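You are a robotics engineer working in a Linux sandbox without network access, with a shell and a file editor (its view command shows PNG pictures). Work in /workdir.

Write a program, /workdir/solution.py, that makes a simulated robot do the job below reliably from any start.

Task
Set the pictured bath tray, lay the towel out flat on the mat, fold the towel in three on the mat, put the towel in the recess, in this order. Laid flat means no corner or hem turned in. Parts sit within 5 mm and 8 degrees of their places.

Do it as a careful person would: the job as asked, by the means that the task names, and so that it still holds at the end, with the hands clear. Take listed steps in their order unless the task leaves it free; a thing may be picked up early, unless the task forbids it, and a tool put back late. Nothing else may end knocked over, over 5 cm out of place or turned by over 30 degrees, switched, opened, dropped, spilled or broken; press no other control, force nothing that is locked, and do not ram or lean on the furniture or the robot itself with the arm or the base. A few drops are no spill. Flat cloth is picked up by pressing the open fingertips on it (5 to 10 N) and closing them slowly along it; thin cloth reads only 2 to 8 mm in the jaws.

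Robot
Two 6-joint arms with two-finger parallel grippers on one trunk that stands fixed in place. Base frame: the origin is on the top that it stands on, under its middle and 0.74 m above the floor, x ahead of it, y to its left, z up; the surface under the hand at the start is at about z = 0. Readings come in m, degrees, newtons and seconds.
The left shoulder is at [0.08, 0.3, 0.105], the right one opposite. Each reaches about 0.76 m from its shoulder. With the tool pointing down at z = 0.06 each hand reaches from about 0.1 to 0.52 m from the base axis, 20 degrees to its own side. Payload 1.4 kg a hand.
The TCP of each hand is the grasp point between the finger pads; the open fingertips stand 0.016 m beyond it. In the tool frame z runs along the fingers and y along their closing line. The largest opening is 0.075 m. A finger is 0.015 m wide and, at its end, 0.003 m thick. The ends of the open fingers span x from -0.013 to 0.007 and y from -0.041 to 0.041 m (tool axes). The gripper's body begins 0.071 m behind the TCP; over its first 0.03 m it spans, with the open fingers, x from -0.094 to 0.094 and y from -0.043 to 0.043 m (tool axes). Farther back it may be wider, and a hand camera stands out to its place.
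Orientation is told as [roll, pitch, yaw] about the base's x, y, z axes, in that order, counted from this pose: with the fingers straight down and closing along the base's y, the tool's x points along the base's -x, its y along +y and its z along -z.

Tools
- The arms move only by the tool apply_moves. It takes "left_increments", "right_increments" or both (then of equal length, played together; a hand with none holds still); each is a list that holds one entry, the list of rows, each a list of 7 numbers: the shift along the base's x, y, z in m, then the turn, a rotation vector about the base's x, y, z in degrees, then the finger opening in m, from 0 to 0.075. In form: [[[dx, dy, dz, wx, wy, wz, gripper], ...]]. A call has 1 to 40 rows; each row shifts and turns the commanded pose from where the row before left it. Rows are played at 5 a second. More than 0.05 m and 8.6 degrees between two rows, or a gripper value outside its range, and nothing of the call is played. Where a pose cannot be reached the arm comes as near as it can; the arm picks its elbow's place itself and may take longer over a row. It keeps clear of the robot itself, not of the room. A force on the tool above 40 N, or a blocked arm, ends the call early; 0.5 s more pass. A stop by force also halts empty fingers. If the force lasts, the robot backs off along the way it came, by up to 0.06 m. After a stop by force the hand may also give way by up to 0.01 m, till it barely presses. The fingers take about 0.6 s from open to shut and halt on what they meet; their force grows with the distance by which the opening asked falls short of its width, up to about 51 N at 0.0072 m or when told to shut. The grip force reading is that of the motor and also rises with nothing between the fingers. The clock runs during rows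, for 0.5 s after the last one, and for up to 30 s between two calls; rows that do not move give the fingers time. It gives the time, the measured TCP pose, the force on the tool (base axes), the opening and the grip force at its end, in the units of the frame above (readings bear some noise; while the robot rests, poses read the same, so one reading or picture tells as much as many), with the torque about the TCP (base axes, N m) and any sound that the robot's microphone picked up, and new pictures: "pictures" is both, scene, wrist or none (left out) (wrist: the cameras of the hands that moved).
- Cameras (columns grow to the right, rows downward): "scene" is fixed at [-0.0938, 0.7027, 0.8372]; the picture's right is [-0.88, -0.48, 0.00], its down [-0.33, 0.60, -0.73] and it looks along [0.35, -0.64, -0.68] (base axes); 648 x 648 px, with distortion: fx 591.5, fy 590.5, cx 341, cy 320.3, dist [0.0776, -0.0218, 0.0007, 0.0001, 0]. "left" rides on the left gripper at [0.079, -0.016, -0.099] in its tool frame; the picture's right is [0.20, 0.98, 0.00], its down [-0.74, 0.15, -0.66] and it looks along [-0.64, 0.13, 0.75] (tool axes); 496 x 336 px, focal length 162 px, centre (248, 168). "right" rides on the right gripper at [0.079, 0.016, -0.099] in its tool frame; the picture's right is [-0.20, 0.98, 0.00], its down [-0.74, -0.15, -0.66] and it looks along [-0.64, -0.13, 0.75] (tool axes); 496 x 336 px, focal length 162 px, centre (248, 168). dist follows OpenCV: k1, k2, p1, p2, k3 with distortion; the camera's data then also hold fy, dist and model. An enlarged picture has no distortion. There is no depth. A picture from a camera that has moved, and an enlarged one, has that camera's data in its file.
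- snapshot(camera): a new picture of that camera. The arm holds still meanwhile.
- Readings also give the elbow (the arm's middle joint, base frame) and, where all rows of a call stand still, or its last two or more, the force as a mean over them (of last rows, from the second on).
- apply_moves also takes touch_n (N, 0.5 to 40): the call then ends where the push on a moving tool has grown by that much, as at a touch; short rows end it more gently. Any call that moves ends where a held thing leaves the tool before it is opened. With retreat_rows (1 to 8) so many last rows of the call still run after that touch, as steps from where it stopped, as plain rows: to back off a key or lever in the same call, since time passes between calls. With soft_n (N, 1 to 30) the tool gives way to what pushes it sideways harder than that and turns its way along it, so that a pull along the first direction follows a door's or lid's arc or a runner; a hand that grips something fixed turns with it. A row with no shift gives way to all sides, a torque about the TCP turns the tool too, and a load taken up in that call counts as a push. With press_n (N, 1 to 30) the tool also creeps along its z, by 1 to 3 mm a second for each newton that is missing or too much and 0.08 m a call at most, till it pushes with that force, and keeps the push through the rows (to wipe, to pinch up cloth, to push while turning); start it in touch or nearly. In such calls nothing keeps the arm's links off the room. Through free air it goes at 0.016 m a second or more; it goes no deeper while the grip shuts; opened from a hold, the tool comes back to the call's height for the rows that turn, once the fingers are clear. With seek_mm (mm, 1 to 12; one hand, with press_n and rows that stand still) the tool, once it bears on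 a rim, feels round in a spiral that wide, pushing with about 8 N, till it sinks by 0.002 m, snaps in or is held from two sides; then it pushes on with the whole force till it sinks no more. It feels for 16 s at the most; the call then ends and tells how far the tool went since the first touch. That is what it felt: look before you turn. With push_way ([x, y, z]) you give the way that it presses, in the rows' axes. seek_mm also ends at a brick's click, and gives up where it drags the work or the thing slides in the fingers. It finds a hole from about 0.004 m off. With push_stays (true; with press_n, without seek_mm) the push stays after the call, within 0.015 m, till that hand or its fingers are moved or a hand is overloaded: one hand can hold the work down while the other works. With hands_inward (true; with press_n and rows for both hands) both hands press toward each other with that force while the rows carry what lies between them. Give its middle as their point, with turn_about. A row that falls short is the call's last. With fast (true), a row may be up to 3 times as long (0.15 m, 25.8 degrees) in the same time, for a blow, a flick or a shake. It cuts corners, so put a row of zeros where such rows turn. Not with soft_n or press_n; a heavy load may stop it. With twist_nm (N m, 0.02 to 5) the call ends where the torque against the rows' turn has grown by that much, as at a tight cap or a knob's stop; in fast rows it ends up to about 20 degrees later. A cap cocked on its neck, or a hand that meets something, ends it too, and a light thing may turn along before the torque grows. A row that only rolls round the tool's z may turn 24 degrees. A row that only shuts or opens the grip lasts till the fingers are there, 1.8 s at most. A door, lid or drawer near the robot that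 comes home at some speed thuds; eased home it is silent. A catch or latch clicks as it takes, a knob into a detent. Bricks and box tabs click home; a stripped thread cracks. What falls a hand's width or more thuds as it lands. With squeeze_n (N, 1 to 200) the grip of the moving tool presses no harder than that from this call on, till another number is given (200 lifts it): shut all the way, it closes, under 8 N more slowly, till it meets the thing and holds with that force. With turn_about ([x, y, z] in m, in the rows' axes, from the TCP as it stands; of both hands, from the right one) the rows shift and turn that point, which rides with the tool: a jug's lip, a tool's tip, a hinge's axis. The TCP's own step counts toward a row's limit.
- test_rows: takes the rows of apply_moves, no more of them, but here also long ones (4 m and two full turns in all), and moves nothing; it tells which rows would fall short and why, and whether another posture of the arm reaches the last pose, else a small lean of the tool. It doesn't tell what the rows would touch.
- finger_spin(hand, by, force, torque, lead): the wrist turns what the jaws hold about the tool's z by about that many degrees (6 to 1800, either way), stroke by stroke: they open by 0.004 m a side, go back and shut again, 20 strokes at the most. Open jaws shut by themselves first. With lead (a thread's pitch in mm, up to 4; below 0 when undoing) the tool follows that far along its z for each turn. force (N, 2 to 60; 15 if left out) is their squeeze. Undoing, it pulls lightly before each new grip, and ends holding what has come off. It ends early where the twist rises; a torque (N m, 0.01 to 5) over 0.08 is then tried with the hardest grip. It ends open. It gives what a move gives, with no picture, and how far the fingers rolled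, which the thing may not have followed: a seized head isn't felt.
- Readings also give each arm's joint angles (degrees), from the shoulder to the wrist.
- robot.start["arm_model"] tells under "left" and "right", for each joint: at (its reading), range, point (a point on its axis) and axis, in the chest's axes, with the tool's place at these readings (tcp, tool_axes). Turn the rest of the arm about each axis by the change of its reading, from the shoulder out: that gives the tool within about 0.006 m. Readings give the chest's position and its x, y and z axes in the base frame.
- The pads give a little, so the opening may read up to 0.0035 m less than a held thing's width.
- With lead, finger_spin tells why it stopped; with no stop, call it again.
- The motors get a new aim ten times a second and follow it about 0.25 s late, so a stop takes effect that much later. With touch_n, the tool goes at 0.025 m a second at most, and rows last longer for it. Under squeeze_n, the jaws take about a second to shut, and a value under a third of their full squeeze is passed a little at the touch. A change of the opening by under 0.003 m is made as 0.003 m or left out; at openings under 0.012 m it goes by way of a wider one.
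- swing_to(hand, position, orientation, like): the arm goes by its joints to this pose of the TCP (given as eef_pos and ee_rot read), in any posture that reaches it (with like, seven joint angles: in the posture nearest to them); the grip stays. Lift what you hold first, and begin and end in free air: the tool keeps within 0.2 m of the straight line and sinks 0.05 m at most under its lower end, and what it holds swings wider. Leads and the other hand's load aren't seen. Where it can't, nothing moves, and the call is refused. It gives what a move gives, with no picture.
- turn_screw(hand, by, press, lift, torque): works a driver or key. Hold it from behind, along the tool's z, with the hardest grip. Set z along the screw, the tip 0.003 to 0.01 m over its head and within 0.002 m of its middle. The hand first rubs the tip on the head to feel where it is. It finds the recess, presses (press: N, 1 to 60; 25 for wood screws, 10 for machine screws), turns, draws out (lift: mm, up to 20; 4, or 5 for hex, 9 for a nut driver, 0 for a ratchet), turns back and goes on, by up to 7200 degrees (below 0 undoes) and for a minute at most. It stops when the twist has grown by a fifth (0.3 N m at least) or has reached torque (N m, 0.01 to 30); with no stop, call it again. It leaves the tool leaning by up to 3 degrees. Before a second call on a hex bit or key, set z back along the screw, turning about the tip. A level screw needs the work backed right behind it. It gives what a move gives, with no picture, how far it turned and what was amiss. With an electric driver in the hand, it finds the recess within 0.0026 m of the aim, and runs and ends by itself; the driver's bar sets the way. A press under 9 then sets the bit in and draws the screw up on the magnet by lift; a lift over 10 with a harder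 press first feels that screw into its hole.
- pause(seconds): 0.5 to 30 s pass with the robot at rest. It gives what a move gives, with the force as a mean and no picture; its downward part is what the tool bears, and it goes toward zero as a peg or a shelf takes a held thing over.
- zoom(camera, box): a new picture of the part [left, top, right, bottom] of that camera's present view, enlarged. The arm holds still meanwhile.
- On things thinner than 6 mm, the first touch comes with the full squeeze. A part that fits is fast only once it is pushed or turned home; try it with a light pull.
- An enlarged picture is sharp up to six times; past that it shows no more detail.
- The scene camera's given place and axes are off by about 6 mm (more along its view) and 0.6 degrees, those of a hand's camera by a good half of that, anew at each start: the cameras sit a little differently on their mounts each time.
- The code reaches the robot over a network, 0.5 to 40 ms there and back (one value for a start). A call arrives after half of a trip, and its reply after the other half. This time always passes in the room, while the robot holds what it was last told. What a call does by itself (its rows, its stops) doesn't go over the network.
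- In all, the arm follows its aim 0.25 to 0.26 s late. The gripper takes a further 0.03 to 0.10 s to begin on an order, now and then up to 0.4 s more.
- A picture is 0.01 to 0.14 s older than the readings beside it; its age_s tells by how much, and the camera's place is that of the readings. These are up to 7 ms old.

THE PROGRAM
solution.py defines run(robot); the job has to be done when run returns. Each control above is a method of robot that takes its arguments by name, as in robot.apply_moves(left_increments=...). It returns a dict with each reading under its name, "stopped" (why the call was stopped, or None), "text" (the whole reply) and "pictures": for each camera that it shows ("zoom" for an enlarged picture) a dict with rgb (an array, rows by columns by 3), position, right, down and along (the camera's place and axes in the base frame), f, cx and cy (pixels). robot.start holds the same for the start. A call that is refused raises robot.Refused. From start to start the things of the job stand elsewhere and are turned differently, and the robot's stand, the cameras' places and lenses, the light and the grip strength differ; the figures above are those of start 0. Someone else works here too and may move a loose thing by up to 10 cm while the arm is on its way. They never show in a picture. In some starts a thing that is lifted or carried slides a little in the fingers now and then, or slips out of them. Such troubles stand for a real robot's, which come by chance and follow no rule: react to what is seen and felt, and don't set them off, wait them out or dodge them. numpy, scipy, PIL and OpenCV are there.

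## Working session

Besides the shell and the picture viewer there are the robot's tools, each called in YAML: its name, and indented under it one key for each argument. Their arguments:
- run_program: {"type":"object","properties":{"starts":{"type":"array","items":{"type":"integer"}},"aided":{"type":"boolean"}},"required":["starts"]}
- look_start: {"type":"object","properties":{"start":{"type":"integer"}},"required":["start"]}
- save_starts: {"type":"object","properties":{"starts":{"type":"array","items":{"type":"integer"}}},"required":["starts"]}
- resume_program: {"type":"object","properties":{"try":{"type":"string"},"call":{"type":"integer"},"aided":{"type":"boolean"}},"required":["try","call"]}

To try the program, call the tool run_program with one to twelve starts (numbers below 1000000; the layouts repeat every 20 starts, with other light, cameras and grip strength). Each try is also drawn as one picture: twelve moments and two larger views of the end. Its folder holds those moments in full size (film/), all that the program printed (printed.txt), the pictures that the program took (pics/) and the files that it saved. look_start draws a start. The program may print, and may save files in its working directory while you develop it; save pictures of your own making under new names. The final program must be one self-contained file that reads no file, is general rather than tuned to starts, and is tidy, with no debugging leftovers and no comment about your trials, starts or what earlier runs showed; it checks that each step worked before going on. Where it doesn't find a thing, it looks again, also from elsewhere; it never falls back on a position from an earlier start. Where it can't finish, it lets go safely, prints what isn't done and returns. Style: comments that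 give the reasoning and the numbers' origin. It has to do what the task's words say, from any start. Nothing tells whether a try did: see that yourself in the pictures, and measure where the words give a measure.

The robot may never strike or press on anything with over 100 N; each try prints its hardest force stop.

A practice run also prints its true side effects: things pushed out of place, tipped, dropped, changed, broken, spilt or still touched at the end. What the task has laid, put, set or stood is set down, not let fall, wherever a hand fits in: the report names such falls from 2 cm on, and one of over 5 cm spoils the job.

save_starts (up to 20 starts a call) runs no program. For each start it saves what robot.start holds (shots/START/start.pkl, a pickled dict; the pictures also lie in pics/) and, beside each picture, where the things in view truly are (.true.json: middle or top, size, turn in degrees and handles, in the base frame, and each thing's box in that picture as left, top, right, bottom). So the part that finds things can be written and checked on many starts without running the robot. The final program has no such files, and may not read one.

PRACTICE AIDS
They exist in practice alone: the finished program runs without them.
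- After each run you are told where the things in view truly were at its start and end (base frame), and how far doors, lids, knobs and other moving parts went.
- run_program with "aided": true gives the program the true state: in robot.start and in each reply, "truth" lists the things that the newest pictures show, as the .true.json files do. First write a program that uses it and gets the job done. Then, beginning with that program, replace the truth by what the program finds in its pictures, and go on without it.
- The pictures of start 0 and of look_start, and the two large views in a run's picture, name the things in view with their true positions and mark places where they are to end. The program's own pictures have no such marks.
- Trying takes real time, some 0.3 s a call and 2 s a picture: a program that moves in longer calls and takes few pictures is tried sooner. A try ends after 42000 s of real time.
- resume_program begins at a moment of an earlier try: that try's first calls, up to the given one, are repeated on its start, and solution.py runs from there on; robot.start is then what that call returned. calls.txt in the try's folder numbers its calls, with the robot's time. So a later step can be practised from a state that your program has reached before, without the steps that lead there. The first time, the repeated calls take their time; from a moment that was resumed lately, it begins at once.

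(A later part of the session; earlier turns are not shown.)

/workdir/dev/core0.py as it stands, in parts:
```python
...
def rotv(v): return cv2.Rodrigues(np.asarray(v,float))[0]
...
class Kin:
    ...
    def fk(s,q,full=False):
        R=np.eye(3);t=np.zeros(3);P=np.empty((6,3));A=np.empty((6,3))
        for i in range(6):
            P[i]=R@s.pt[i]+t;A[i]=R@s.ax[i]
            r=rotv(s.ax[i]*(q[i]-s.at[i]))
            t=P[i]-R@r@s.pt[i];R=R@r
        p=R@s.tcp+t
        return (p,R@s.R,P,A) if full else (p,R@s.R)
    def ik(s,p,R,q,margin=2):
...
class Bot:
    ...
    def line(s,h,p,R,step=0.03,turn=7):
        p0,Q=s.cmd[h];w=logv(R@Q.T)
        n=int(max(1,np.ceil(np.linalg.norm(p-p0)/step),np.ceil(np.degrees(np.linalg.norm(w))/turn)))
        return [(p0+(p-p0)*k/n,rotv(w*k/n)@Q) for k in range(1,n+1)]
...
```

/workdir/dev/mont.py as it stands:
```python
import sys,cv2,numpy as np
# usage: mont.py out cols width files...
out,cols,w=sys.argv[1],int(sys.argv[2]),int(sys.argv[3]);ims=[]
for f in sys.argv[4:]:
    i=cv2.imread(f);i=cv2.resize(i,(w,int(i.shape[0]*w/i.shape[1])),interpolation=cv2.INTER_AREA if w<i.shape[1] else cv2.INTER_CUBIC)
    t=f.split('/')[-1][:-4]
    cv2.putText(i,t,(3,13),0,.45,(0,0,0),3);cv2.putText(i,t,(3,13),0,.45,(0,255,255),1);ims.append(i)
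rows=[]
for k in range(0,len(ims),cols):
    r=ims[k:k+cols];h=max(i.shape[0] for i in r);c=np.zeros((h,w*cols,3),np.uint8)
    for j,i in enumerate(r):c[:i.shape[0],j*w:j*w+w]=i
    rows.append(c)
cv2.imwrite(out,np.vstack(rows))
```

View /workdir/v/s.png

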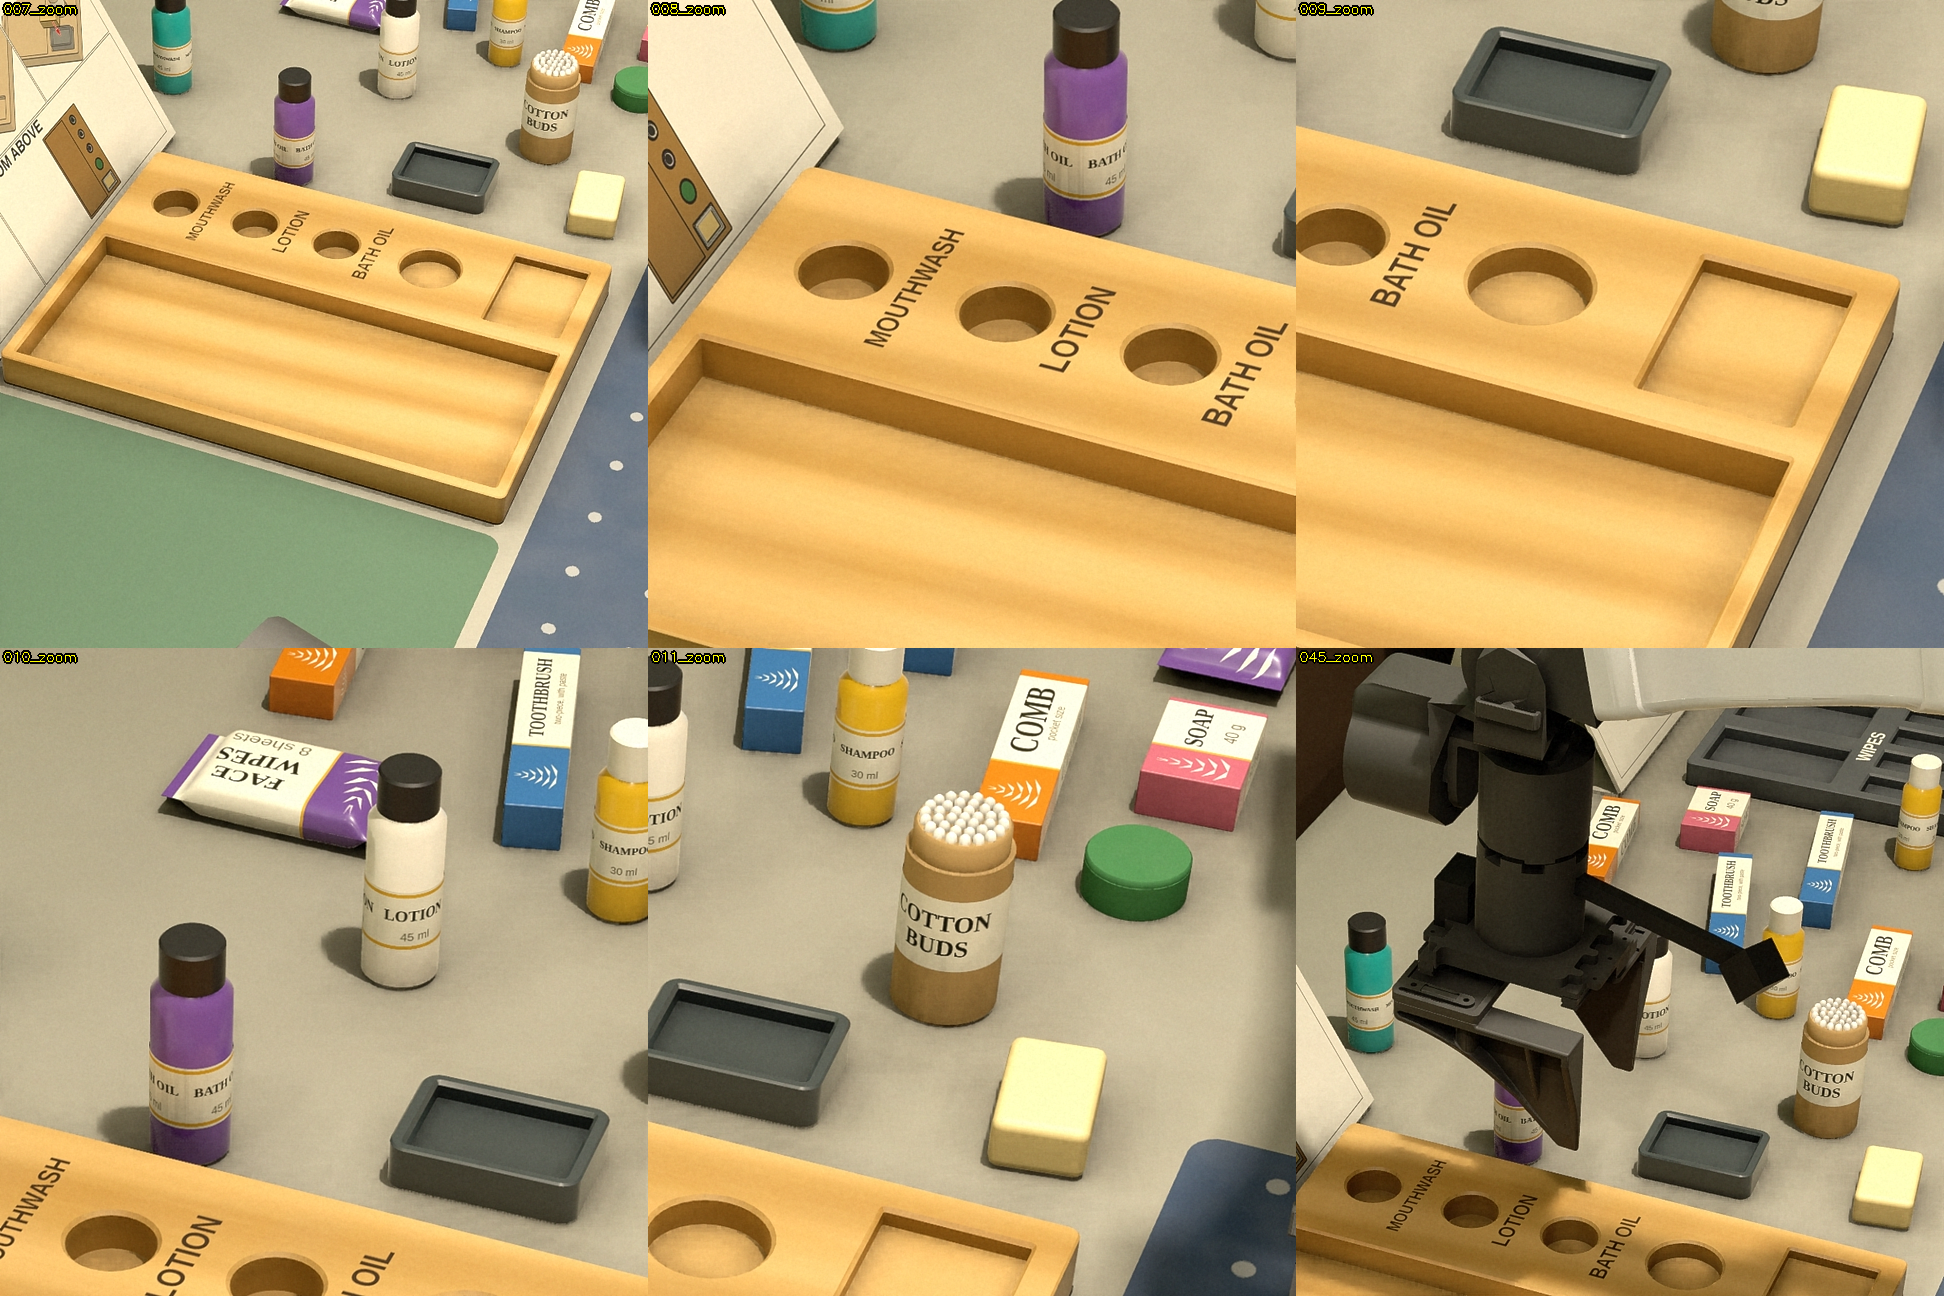

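```bash
cd /workdir; cat runs/003_start16/calls.txt | tail -5; cat > dev/vis0.py <<'E'
import json,cv2,numpy as np
np.set_printoptions(precision=4,suppress=True,linewidth=150)
def load(path):
    c=json.load(open(path+'.json'));c={k:(np.array(v) if isinstance(v,list) else v) for k,v in c.items()}
    c['rgb']=cv2.imread(path+'.png')[...,::-1].copy();return c
def proj(c,P):
    d=np.asarray(P,float)-c['position'];z=d@c['along'];x=d@c['right']/z;y=d@c['down']/z
    if 'dist' in c:
        k1,k2,p1,p2,k3=c['dist'];r=x*x+y*y;g=1+k1*r+k2*r*r+k3*r**3
        x,y=x*g+2*p1*x*y+p2*(r+2*x*x),y*g+p1*(r+2*y*y)+2*p2*x*y
    return np.stack([c['cx']+c['f']*x,c['cy']+c.get('fy',c['f'])*y],-1)
def ortho(c,x0,x1,y0,y1,z,res,grid=0.01):
    # columns: x, rows: -y
    X,Y=np.meshgrid(np.arange(x0,x1,res),np.arange(y1,y0,-res))
    uv=proj(c,np.stack([X,Y,np.full_like(X,z)],-1)).astype(np.float32)-0.5
    im=cv2.remap(c['rgb'],uv[...,0],uv[...,1],cv2.INTER_CUBIC)[...,::-1].copy()
    if grid:
        for x in np.arange(np.ceil(x0/grid)*grid,x1,grid):
            u=int(round((x-x0)/res));cv2.line(im,(u,0),(u,8),(255,0,0),1)
            if round(x/grid)%2==0:cv2.putText(im,f'{x*1000:.0f}',(u-12,20),0,.35,(255,0,0),1)
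        for y in np.arange(np.ceil(y0/grid)*grid,y1,grid):
            v=int(round((y1-y)/res));cv2.line(im,(0,v),(8,v),(255,0,0),1)
            if round(y/grid)%2==0:cv2.putText(im,f'{y*1000:.0f}',(10,v+4),0,.35,(255,0,0),1)
    return im
E
python3 - <<'E'
import sys;sys.path.insert(0,'dev')
from vis0 import *
c=load('runs/003_start16/pics/007_zoom')
cv2.imwrite('v/s.png',ortho(c,0.16,0.56,-0.38,-0.09,0.024,0.00025))
E
cd runs/003_start16/pics; python3 /workdir/dev/mont.py /workdir/v/s2.png 4 496 0{13,14,16,17,18,20,25,26,28,30,32,33,34,36,39,42}_right.png
```

```text
34 77.3 s zoom
35 80.8 s apply_moves
36 80.9 s zoom
37 86.6 s apply_moves
38 86.6 s zoom
```

View /workdir/v/s.png

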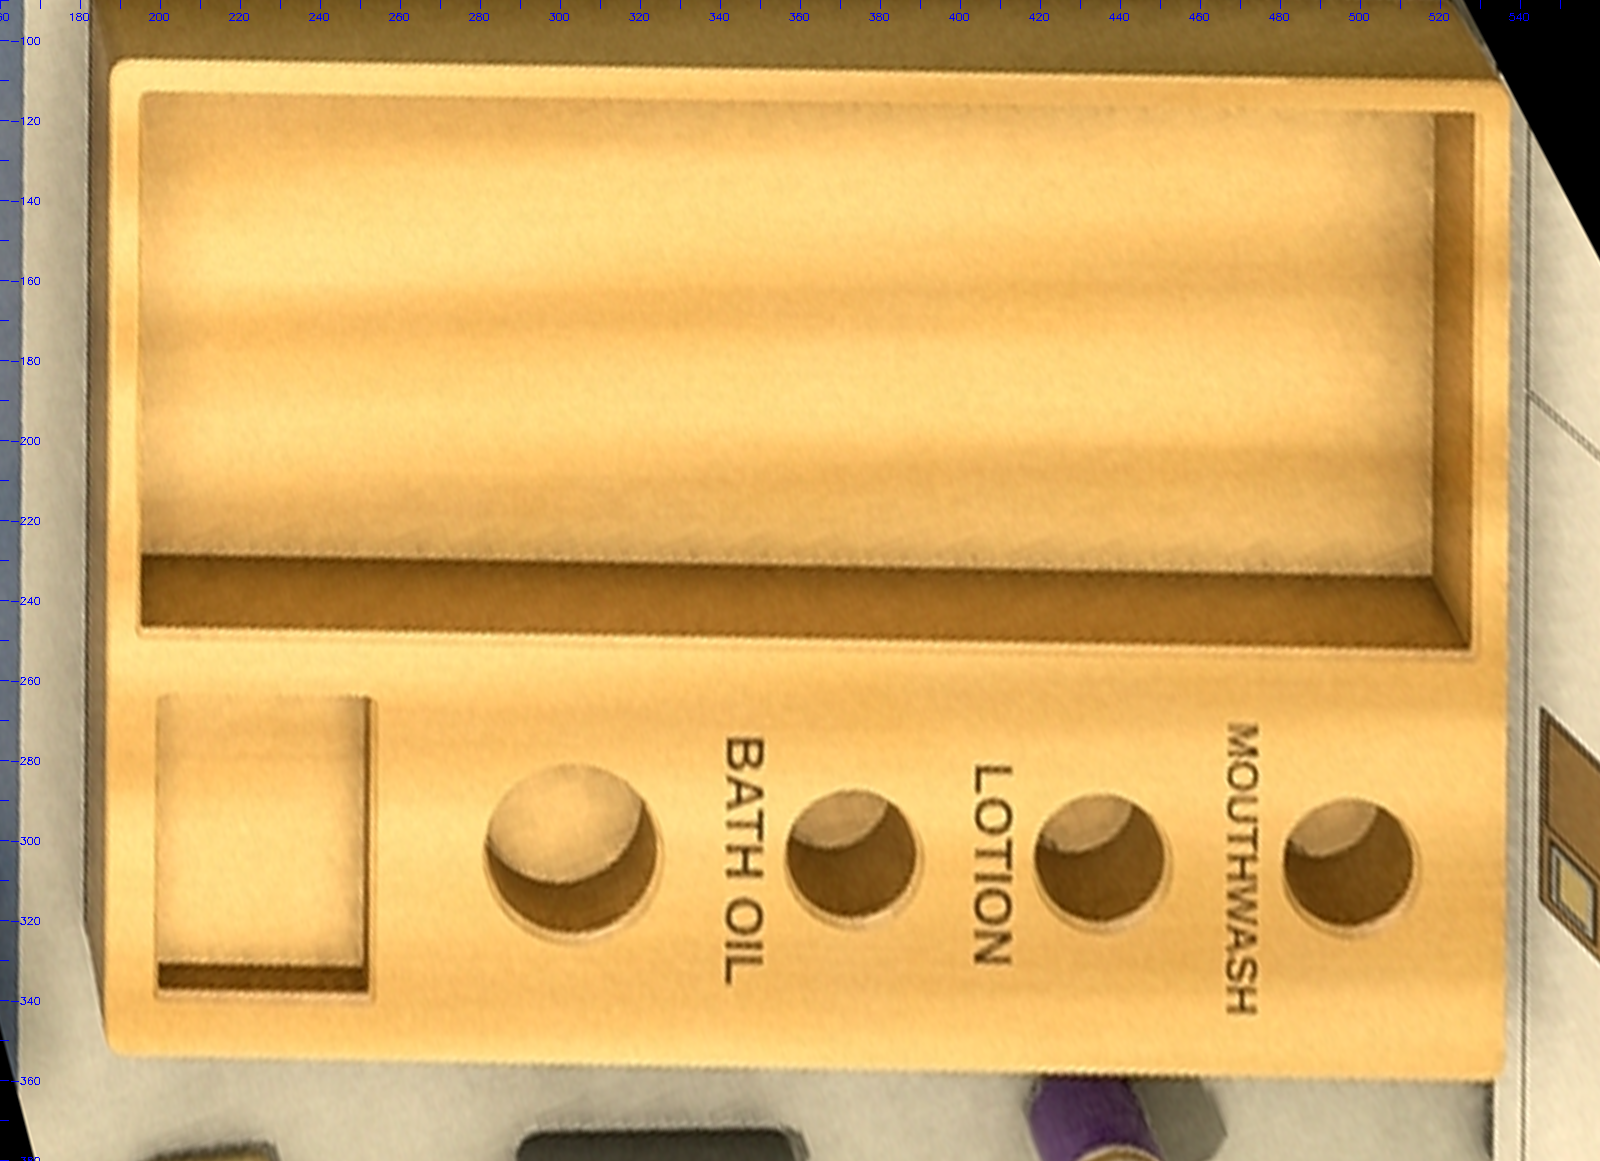

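View /workdir/v/s2.png

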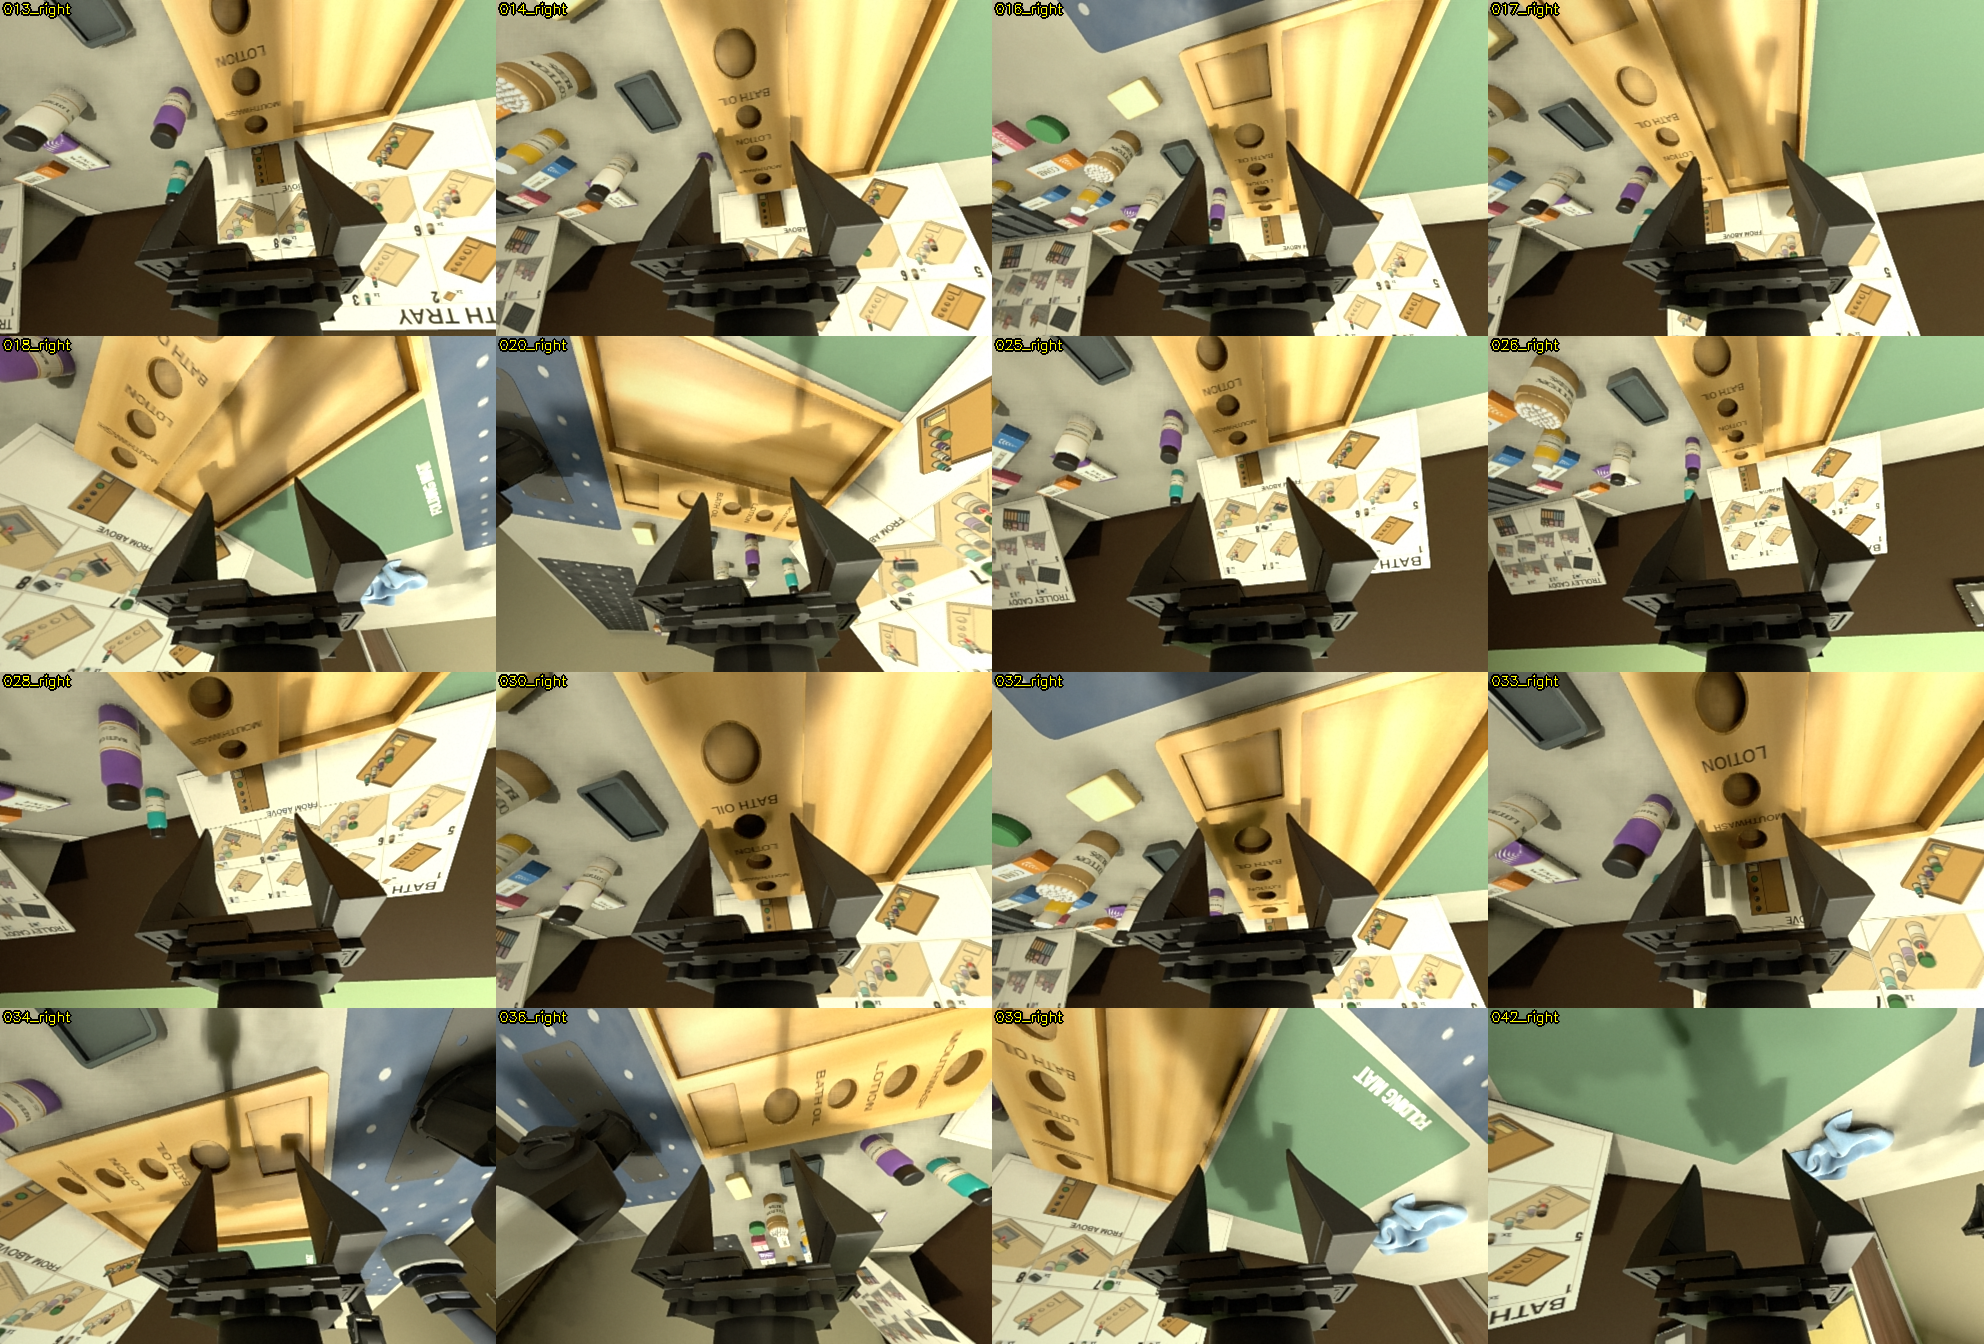

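```bash
cd /workdir; cat > dev/trk0.py <<'E'
import sys;sys.path.insert(0,'/workdir/dev')
import json,cv2,numpy as np,pickle,glob
from core0 import *
from scipy.optimize import least_squares
class Cam:
    def __init__(s,c):
        s.pos=np.array(c['position'],float);u,_,v=np.linalg.svd(np.array([c['right'],c['down'],c['along']]).T);s.R=u@v
        s.f=np.array([c['f'],c.get('fy',c['f'])]);s.c=np.array([c['cx'],c['cy']]);s.dist=c.get('dist');s.rgb=c['rgb']
        s.img=cv2.GaussianBlur(s.rgb.astype(np.float32),(0,0),0.6);s.h,s.w=s.rgb.shape[:2]
    def project(s,P):
        d=(np.asarray(P)-s.pos)@s.R;z=np.maximum(d[...,2:],1e-3);x=d[...,:2]/z
        if s.dist is not None:
            k1,k2,p1,p2,k3=s.dist;a,b=x[...,0],x[...,1];r=np.minimum(a*a+b*b,1.5);g=1+k1*r+k2*r*r+k3*r**3
            x=np.stack([a*g+2*p1*a*b+p2*(r+2*a*a),b*g+p1*(r+2*b*b)+2*p2*a*b],-1)
        return x*s.f+s.c
    def sample(s,uv,img=None):
        img=s.img if img is None else img
        m=(uv-0.5).astype(np.float32).reshape(-1,uv.shape[-2],2)
        return cv2.remap(img,m,None,cv2.INTER_LINEAR,borderMode=cv2.BORDER_REPLICATE).reshape(uv.shape[:-1]+img.shape[2:])
    def moved(s,x):
        import copy;c=copy.copy(s);c.pos=s.pos+x[:3];c.R=rotv(x[3:])@s.R;return c
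def load(path):
    c=json.load(open(path+'.json'));c['rgb']=cv2.imread(path+'.png')[...,::-1].copy();return Cam(c)
def seg(a,b,step=0.006,trim=0.008):
    a,b=np.array(a,float),np.array(b,float);L=np.linalg.norm(b-a);t=(b-a)/L
    k=np.linspace(trim,L-trim,max(2,int(L/step)));return a+k[:,None]*t,np.tile(t,(len(k),1))
def rect(cx,cy,hx,hy):
    C=[(cx-hx,cy-hy),(cx+hx,cy-hy),(cx+hx,cy+hy),(cx-hx,cy+hy)]
    return [(np.array(C[i]),np.array(C[(i+1)%4])) for i in range(4)]
def model(eye,T=(0.355,-0.235),M=(0.36,0.085),G=None):
    G=G or dict(hx=[.1355,.0735,.0115,-.0585],hy=-.071,px=-.135)
    out=[]
    for a,b in rect(*T,.175,.125):
        n=np.array([(b-a)[1],-(b-a)[0]]);front=(eye[:2]-a)@n>0
        if not front: out.append((*seg([*a,.024],[*b,.024]),0))
        else: out.append((*seg([*a,.0005],[*b,.0005]),1))
    for a,b in rect(*M,.185,.185): out.append((*seg([*a,0],[*b,0],trim=.015),2))
    for a,b in rect(T[0],T[1]+.049,.1665,.0675):
        out.append((*seg([*a,.023],[*b,.023]),3))
    for a,b in rect(T[0]+G['px'],T[1]+G['hy'],.0265,.0375):
        out.append((*seg([*a,.0225],[*b,.0225],.003,.004),3))
    for x,r in zip(G['hx'],[.0163,.0163,.0163,.0213]):
        t=np.linspace(0,2*np.pi,24,endpoint=False)
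        out.append((np.c_[T[0]+x+r*np.cos(t),T[1]+G['hy']+r*np.sin(t),0*t+.0225],np.c_[-np.sin(t),np.cos(t),0*t],4))
    return np.vstack([o[0] for o in out]),np.vstack([o[1] for o in out]),np.concatenate([[o[2]]*len(o[0]) for o in out])
def gripmask(c):
    m=np.zeros((c.h,c.w),np.uint8)
    if c.w==496:
        cv2.fillPoly(m,[np.array([[205,150],[218,160],[222,240],[290,240],[288,135],[305,135],[395,220],[350,336],[160,336],[130,255]])],1)
    return m
def measure(c,P,Tg,kind,rng,mask):
    uv=c.project(P);t=c.project(P+1e-4*Tg)-uv;t/=np.linalg.norm(t,axis=1)[:,None]+1e-12
    n=np.c_[-t[:,1],t[:,0]]   # outward for ccw outlines seen from above
    ok=(((P-c.pos)@c.R[:,2])>0.02)&(uv>3).all(1)&(uv<[c.w-3,c.h-3]).all(1)
    uv=np.where(ok[:,None],uv,10)
    k=np.arange(-rng-2,rng+2.01,0.5);pts=uv[:,None]+k[None,:,None]*n[:,None]
    pr=sum(c.sample(pts+o*t[:,None]) for o in(-1,0,1))/3
    bad=c.sample(pts,mask.astype(np.float32))>0.1
    g=np.linalg.norm(pr[:,5:-3]-pr[:,3:-5],axis=2)/np.sqrt(pr[:,4:-4].mean(2)+10)
    i,o=pr[:,:-8]+3,pr[:,8:]+3
    wood=lambda p:np.log(p[...,0]/p[...,2]);green=lambda p:np.log(p[...,1]/p[...,0])
    K=kind[:,None]
    gate=np.where(K<=1,(wood(i)-wood(o)>.2)&(wood(i)>.4),np.where(K==2,(green(i)-green(o)>.06)&(green(i)>.08),np.where(K==3,(wood(i)>.35)&(wood(o)>.35),(wood(i)>.35)&(wood(o)>.35)&(o.sum(2)>i.sum(2)))))
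    sc=g*gate*~bad[:,4:-4]*np.exp(-.5*(k[4:-4]/rng)**2)
    j=np.clip(sc.argmax(1),1,g.shape[1]-2);r=np.arange(len(P));a,b,d=g[r,j-1],g[r,j],g[r,j+1]
    ok&=(sc[r,j]>.8)&(b>=a)&(b>=d)
    off=k[4:-4][j]+0.25*(a-d)/np.minimum(a-2*b+d,-1e-6)
    return ok,uv+off[:,None]*n,n
def track(c,mask,ranges=(20,12,6,3,2,2),**kw):
    x=np.zeros(6)
    for rng in ranges:
        cc=c.moved(x);P,Tg,kind=model(cc.pos,**kw)
        ok,m,n=measure(cc,P,Tg,kind,rng,mask)
        if rng>8: ok&=kind<=2
        def res(x): return np.r_[((c.moved(x).project(P[ok])-m[ok])*n[ok]).sum(1),x[:3]/.01,x[3:]/.1]
        s=least_squares(res,x,loss='cauchy',f_scale=max(.4,rng/5),x_scale=.01);x=s.x
    r=s.fun[:-6]
    return x,r,(P,ok,m,n,kind),np.sqrt(np.diag(np.linalg.inv(s.jac.T@s.jac)))
def draw(c,P,ok=None,m=None,k=2):
    im=cv2.resize(c.rgb[...,::-1],None,fx=k,fy=k,interpolation=cv2.INTER_CUBIC)
    for i,(u,v) in enumerate(np.clip(c.project(P),-99,999)*k):
        cv2.circle(im,(int(u),int(v)),1,(255,0,0) if ok is None or ok[i] else (0,0,255),-1)
    return im
if __name__=='__main__':
    out=[];ims=[]
    for f in sorted(glob.glob('runs/003_start16/pics/*_right.png'))[2:]+['runs/003_start16/pics/007_zoom.png']:
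        c=load(f[:-4]);x,r,(P,ok,m,n,kind),sd=track(c,gripmask(c))
        cc=c.moved(x);mount=np.array([.079,.016,-.099])
        print(f[-13:],'dpos',np.round(x[:3]*1000,1),'drot',np.round(np.degrees(x[3:]),2),'n',ok.sum(),'med',np.round(np.median(abs(r)),2),'sd',np.round(sd[:3]*300,1),np.round(np.degrees(sd[3:])*.3,2))
        out.append((f,x,sd));cv2.imwrite('v/t'+f[-13:],draw(cc,P,ok))
    pickle.dump(out,open('dev/trk.pkl','wb'))
E
python3 dev/trk0.py; python3 dev/mont.py v/s.png 2 800 v/t014_right.png v/t020_right.png v/t032_right.png v/t034_right.png
```

```text
013_right.png dpos [-5.7 17.3  9.2] drot [-3.13 -2.54 -1.49] n 86 med 0.13 sd [0.8 0.8 0.3] [0.15 0.15 0.08]
014_right.png dpos [-7.  -1.1  4.1] drot [ 0.19 -1.51 -0.34] n 179 med 0.2 sd [0.4 0.4 0.2] [0.08 0.06 0.05]
016_right.png dpos [-3.8 -1.3  4.6] drot [-0.01 -1.41 -0.3 ] n 241 med 0.19 sd [0.2 0.4 0.2] [0.07 0.04 0.04]
017_right.png dpos [17.8 17.8 -4.9] drot [-2.67 -0.79 -3.6 ] n 159 med 0.26 sd [0.7 0.4 0.2] [0.07 0.12 0.09]
018_right.png dpos [ 0.7 10.5  9.4] drot [-1.32 -1.97 -1.37] n 250 med 0.2 sd [0.4 0.1 0.2] [0.03 0.07 0.03]
020_right.png dpos [-8.6  5.3 -2. ] drot [-0.6  -3.24 -1.16] n 357 med 0.2 sd [0.4 0.2 0.1] [0.05 0.06 0.03]
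021_right.png dpos [14.4  7.2 20.9] drot [-2.49  0.86 -1.73] n 164 med 0.46 sd [0.8 0.6 0.4] [0.15 0.12 0.05]
023_right.png dpos [-6.1  6.2  0.2] drot [-0.78 -3.   -1.26] n 364 med 0.2 sd [0.3 0.2 0.1] [0.05 0.06 0.02]
025_right.png dpos [-5.2  4.4 -1.7] drot [-0.14 -2.26 -1.96] n 188 med 0.17 sd [1.  0.7 0.6] [0.09 0.18 0.09]
026_right.png dpos [23.7 15.5 23. ] drot [-1.    2.64 -3.55] n 192 med 0.23 sd [0.7 0.7 0.6] [0.08 0.13 0.09]
028_right.png dpos [-6.7 17.5  6.4] drot [-1.68 -2.75 -1.86] n 57 med 0.11 sd [0.8 1.  1. ] [0.12 0.3  0.2 ]
029_right.png dpos [-10.5  10.9   8.5] drot [ 0.28 -1.19 -2.66] n 146 med 0.22 sd [0.5 0.7 0.5] [0.08 0.12 0.15]
030_right.png dpos [-17.8   8.4   2.7] drot [-1.51 -2.87 -1.48] n 128 med 0.11 sd [0.3 0.3 0.2] [0.06 0.05 0.04]
032_right.png dpos [-7.6 -1.7 -0.8] drot [ 0.61 -2.55 -1.37] n 201 med 0.25 sd [0.2 0.2 0.2] [0.06 0.06 0.03]
033_right.png dpos [-8.4 -1.6 -1. ] drot [ 0.43 -2.05 -0.5 ] n 121 med 0.19 sd [0.3 0.2 0.3] [0.07 0.12 0.06]
034_right.png dpos [-8.4 -3.4  2. ] drot [-0.26 -2.8  -1.96] n 262 med 0.17 sd [0.1 0.1 0.2] [0.05 0.04 0.02]
036_right.png dpos [-6.1  3.7 -3.7] drot [-2.21 -2.67 -1.09] n 251 med 0.25 sd [0.3 0.5 0.3] [0.16 0.06 0.04]
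038_right.png dpos [-4.1 21.2 12.7] drot [-4.19 -2.44 -1.83] n 142 med 0.19 sd [0.6 0.6 0.2] [0.12 0.1  0.05]
039_right.png dpos [-11.2   2.8  -5.1] drot [ 0.81 -3.13 -1.55] n 351 med 0.12 sd [0.2 0.1 0.1] [0.02 0.04 0.01]
041_right.png dpos [-10.4   3.2  -3.8] drot [ 1.16 -2.4  -1.83] n 251 med 0.12 sd [0.2 0.2 0.2] [0.03 0.05 0.03]
042_right.png dpos [-7.7 -1.1 -4.1] drot [ 1.95 -1.47 -1.46] n 126 med 0.04 sd [2.  3.1 0.7] [0.24 0.29 0.36]
043_right.png dpos [-2.8 23.6  9.8] drot [-4.9  -2.99 -1.47] n 116 med 0.13 sd [0.5 0.5 0.2] [0.09 0.08 0.05]
/007_zoom.png dpos [-21.   -3.7  44.4] drot [1.31 0.16 0.71] n 427 med 0.37 sd [0.7 0.3 0.6] [0.02 0.03 0.02]
```

View /workdir/v/s.png

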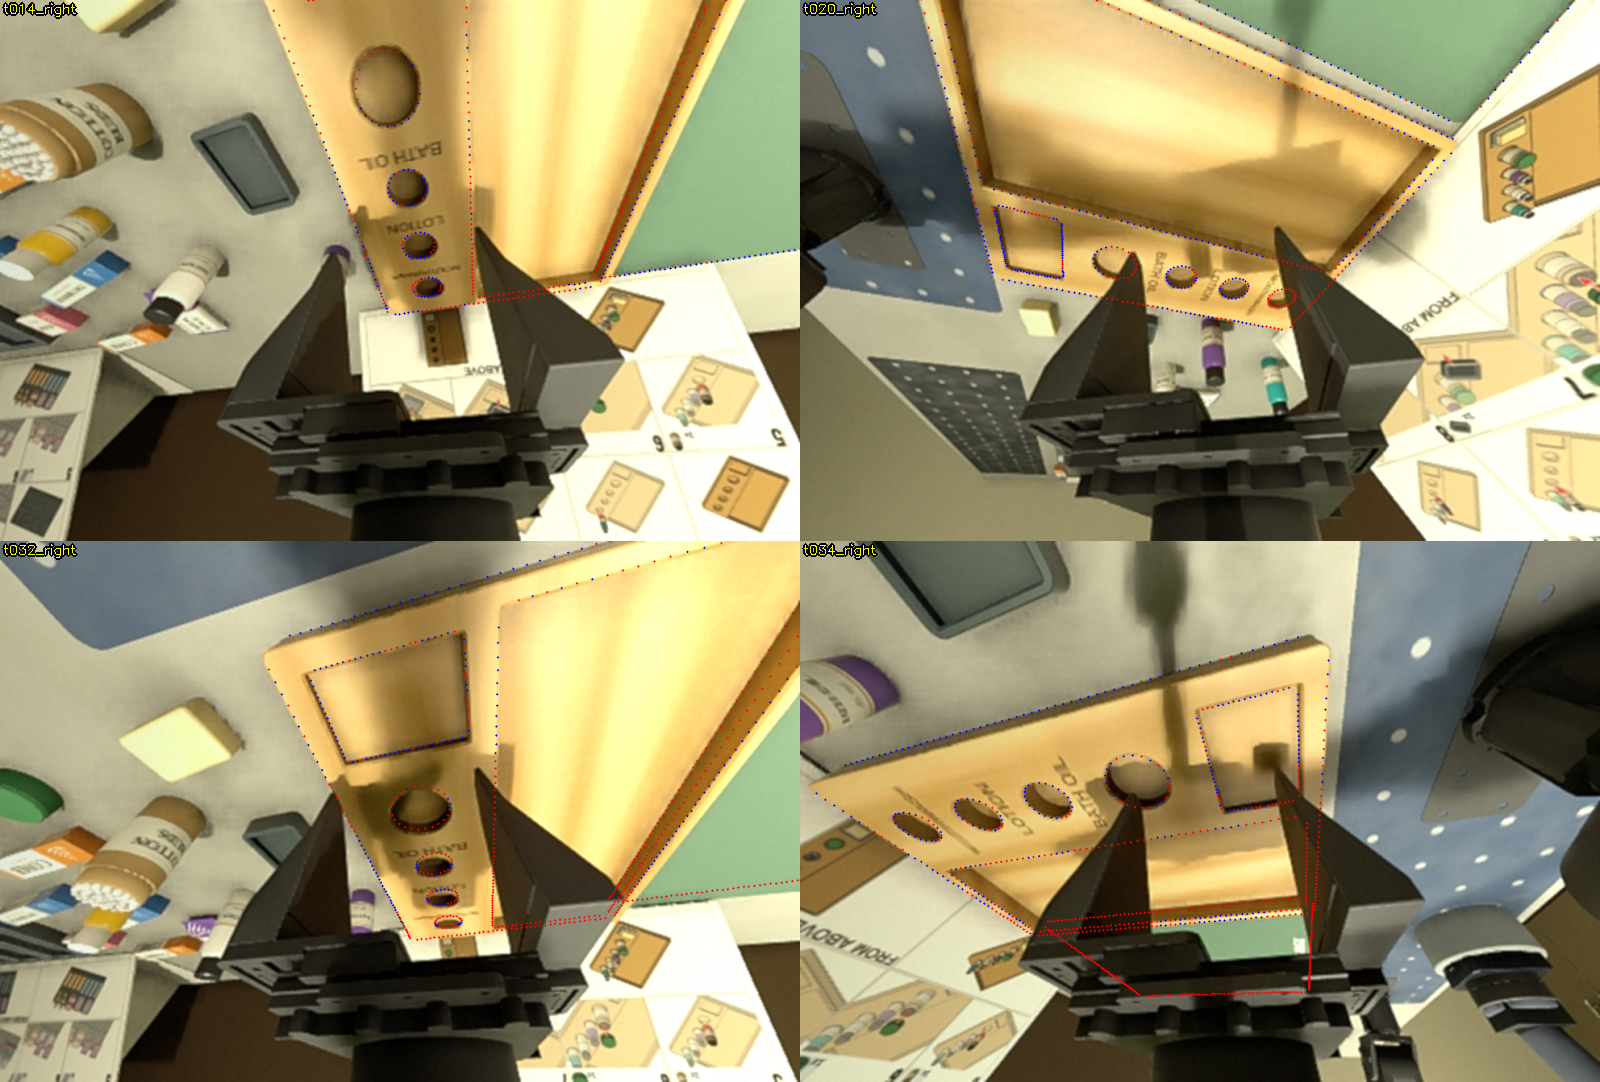

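```bash
cd /workdir; cat > dev/a1.py <<'E'
import sys;sys.path.insert(0,'dev')
from core0 import *
d=pickle.load(open('shots/16/start.pkl','rb'));L=pickle.load(open(sys.argv[1],'rb'))
K=Kin(d['arm_model']['right'],np.array([0,0,.105]))
E=[];T=[];D=[];prev=None
for l in L:
    q=np.radians(np.array(l['right_joint angles']))[K.k]
    p,R,P,A=K.fk(q,True)
    qc=K.ik(*l['cmd']['right'],q,0)
    J=np.vstack([np.cross(A,p-P).T,A.T]);tau=J.T@np.r_[l['right_ft_force'],l['right_ft_torque']]
    print(np.round((p-l['right_eef_pos'])*1000,1),'q-qc',np.round(np.degrees(q-qc),2),'tau',np.round(tau,2),'dir',np.round(np.degrees(qc-prev)) if prev is not None else '')
    E.append(q-qc);T.append(tau);prev=qc
E=np.array(E);T=np.array(T)
for j in range(6):
    A=np.c_[T[:,j],np.ones(len(T))];s=np.linalg.lstsq(A,E[:,j],rcond=None)[0];print(j,'kp',1/s[0],'off',np.degrees(s[1]),'res',np.degrees(np.std(A@s-E[:,j])))
E
python3 dev/a1.py runs/003_start16/log.pkl
```

```text
[-0.4 -0.2  0.2] q-qc [-0.12 -0.03 -0.01  0.02  0.04 -0.02] tau [ 0.05 -0.13 -0.32 -0.19 -0.01  0.01] dir 
[-0.4 -0.2  0.2] q-qc [-0.12 -0.03 -0.01  0.02  0.04 -0.02] tau [-0.1   0.06  0.15  0.07  0.04  0.  ] dir [0. 0. 0. 0. 0. 0.]
[-0.4 -0.2  0.2] q-qc [-0.12 -0.03 -0.01  0.02  0.04 -0.02] tau [-0.05  0.05 -0.23 -0.25  0.08 -0.06] dir [0. 0. 0. 0. 0. 0.]
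[-0.4 -0.2  0.2] q-qc [-0.12 -0.03 -0.01  0.02  0.04 -0.02] tau [-0.04 -0.01  0.2   0.19  0.03  0.03] dir [0. 0. 0. 0. 0. 0.]
[-0.2  0.2  0.2] q-qc [ 0.19 -0.88  0.98 -0.21  0.5  -0.84] tau [ 0.32  0.4   1.2   0.8  -0.12  0.03] dir [-28.   5. -15.   0.  -1.  51.]
[ 0.3 -0.5 -0. ] q-qc [-0.19 -1.48  1.69  0.19 -0.35 -0.61] tau [ 0.34  0.66  1.69  1.37 -0.14 -0.01] dir [ 81.  20. -19.  -1.   0.   1.]
[0.4 0.4 0.2] q-qc [ 0.11  0.91 -0.71 -0.4  -0.4  -0.29] tau [ 0.06 -0.26 -0.95 -0.67 -0.09  0.03] dir [ -0. -14.  20.   4.   0.  -0.]
[ 0.3 -0.2  0.1] q-qc [ 0.34  0.48 -0.52 -0.05 -0.4   0.54] tau [ 0.26 -0.16 -0.79 -0.47 -0.29  0.12] dir [ -1. -22.  23.  -1.  -0.  -1.]
[ 0.2 -0.1 -0. ] q-qc [-0.28 -0.87  1.19 -0.5  -0.6  -0.48] tau [ 0.22  0.78  1.48  0.76 -0.08 -0.07] dir [ 19.  25. -27.   2.   0.  19.]
[-0.2 -0.1 -0. ] q-qc [-0.48  0.61 -0.49 -0.03 -0.7   0.52] tau [-0.22 -0.16 -0.55 -0.41  0.08  0.  ] dir [  7.  -2.   2.  -0.  -0. -53.]
[-0.1  0.1  0. ] q-qc [ 0.27  1.2  -0.96  0.57 -0.5  -0.83] tau [ 0.04 -0.19 -1.03 -0.77 -0.16  0.12] dir [-13.  -5.   6.  -1.  -0. 107.]
[0.1 0.  0. ] q-qc [-0.32  0.8  -0.51  0.31 -0.6   0.88] tau [-0.15 -0.2  -0.52 -0.33  0.1  -0.04] dir [  16.   -0.    0.   -0.    0. -144.]
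[ 0.2 -0.1 -0.3] q-qc [ 0.31  1.21 -0.88  0.47 -0.5  -0.89] tau [-0.37 -0.19 -1.15 -0.88  0.04  0.17] dir [-16.  -3.   3.  -0.  -0. 164.]
[-0.3 -0.1 -0.2] q-qc [ 0.39  0.97  0.76  0.97 -0.2   0.8 ] tau [ 0.52  0.42  0.52  0.23 -0.28  0.1 ] dir [-11.  -3. -12. -10.   0. -91.]
[ 0.2  0.4 -0.5] q-qc [ 0.49  0.44 -0.89 -0.35 -0.19  0.79] tau [-0.04 -0.34 -0.58 -0.2  -0.01  0.05] dir [  0. -21.  18.   3.  -0.   0.]
[-0.3 -0.4 -0.6] q-qc [ 0.19 -0.31 -1.11  1.22 -0.2   0.5 ] tau [ 0.04 -0.52 -0.5  -0.1  -0.04  0.02] dir [ -0.  18.   9. -42.   0.  -0.]
[-0.   0.   0.1] q-qc [ 0.29  0.73 -0.99 -0.64 -0.1   0.59] tau [ 0.39 -0.38 -1.23 -0.85 -0.23  0.07] dir [  0. -16.  13.   2.  -0.   0.]
[-0.2  0.  -0. ] q-qc [ 0.41 -0.65  0.93 -0.38 -0.2   0.42] tau [ 0.07  0.63  1.25  0.61 -0.09  0.07] dir [ -2.  31. -23.  32.   0.  -2.]
[-0.5 -0.2 -0.1] q-qc [ 0.24  0.8  -1.    0.5  -0.2   0.44] tau [ 0.3  -0.18 -0.68 -0.39 -0.32  0.12] dir [ -1. -21.  23.  -2.   0.  -1.]
[ 0.3  0.2 -0. ] q-qc [-0.39 -0.89  0.96 -0.47 -0.2  -0.58] tau [-0.25  0.83  1.78  1.27  0.08 -0.09] dir [  1.  44. -57.  12.   0.   1.]
[-0.2  0.1 -0.2] q-qc [-0.15  0.78 -0.89  0.61 -0.3   0.85] tau [-0.2  -0.2  -0.77 -0.43  0.24 -0.07] dir [ 11. -54.  64. -10.  -0. -79.]
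[0.1 0.1 0.1] q-qc [ 0.35  0.51  0.96 -0.57 -0.1  -0.94] tau [ 0.19  0.34  0.6  -0.03 -0.   -0.04] dir [-26.  -1. -16.  16.  -0. 154.]
[-0.   0.1  0. ] q-qc [-0.3  -0.59  0.9   0.29 -0.2   0.61] tau [-0.16  0.49  1.14  0.63  0.08  0.02] dir [ 14.  30. -29.  -1.   0. -76.]
[-0.1  0.1  0.2] q-qc [-0.04 -0.68  0.78 -0.39 -0.7  -0.53] tau [ 0.14  0.71  1.57  0.9  -0.12  0.01] dir [42.  5. -7.  1. -0.  2.]
[ 0.4 -0.  -0.2] q-qc [-0.2  -0.74  0.74  0.61 -0.82 -0.78] tau [-0.17  0.75  1.58  1.15  0.07 -0.06] dir [ 11.   7. -11.  -6.   0.   1.]
[ 0.3  0.  -0.2] q-qc [-0.33 -0.63 -0.26  1.33 -0.72 -0.53] tau [-0.1   1.31  2.21  1.85 -0.02 -0.08] dir [  3.  13. -19.  -9.   2.   3.]
[-0.5 -0.2  0.1] q-qc [ 0.3   1.12 -0.92 -0.19  0.8   0.81] tau [-0.03 -0.36 -1.16 -0.83  0.06  0.04] dir [-56. -26.  37.  14.  -2.  -6.]
[ 0.1 -0.1 -0. ] q-qc [-0.3   1.01 -0.62  0.31  0.4   0.91] tau [-0.06 -0.38 -1.32 -0.86  0.2  -0.15] dir [  8.  -9.  11.  -1.   0. -82.]
[ 0.1 -0.3 -0.4] q-qc [ 0.45 -0.68  1.   -0.12  0.4  -0.74] tau [ 0.3   0.41  1.06  0.61 -0.02 -0.13] dir [-16.   4.  -4.   0.  -0. 144.]
0 kp 85.14339076805494 off 0.0007491907559345766 res 0.25385107946150615
1 kp -46.008444908410716 off 0.284403849431521 res 0.5138913483208878
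2 kp 86.50798695269546 off -0.1033670141890844 res 0.4376891324149344
3 kp 911.4289083795705 off 0.10387870603837414 res 0.5092960663298196
4 kp 172.73013189897478 off -0.19342765771352105 res 0.3788162634814979
5 kp 62.4152701236677 off 0.010220697875750535 res 0.6377412917735822
```

```bash
cd /workdir; python3 - <<'E'
import sys;sys.path.insert(0,'dev')
from vis0 import *
ims=[]
for i in range(20):
    c=load(f'shots/{i}/pics/000_scene')
    T=[t for n in('scene','left') for t in json.load(open(f'shots/{i}/pics/000_{n}.true.json'))['things'] if t['name']=='towel'][0]
    x,y,_=T['centre'];res=0.001
    im=ortho(c,x-.18,x+.18,y-.18,y+.18,0.01,res,0)[:360,:360].copy()
    for k,p in enumerate(T['own_corners']):
        u,v=int((p[0]-x+.18)/res),int((y+.18-p[1])/res);cv2.circle(im,(u,v),4,(0,0,255),1);cv2.putText(im,f'{k}:{p[2]*1000:.0f}',(u+5,v),0,.4,(0,0,255),1)
    cv2.putText(im,f"{i} {T['lies_open']} {T['top_z']}",(3,14),0,.5,(0,0,0),1);ims.append(im)
cv2.imwrite('v/s.png',np.vstack([np.hstack(ims[5*k:5*k+5]) for k in range(4)]))
E
```

```text
(no output)
```

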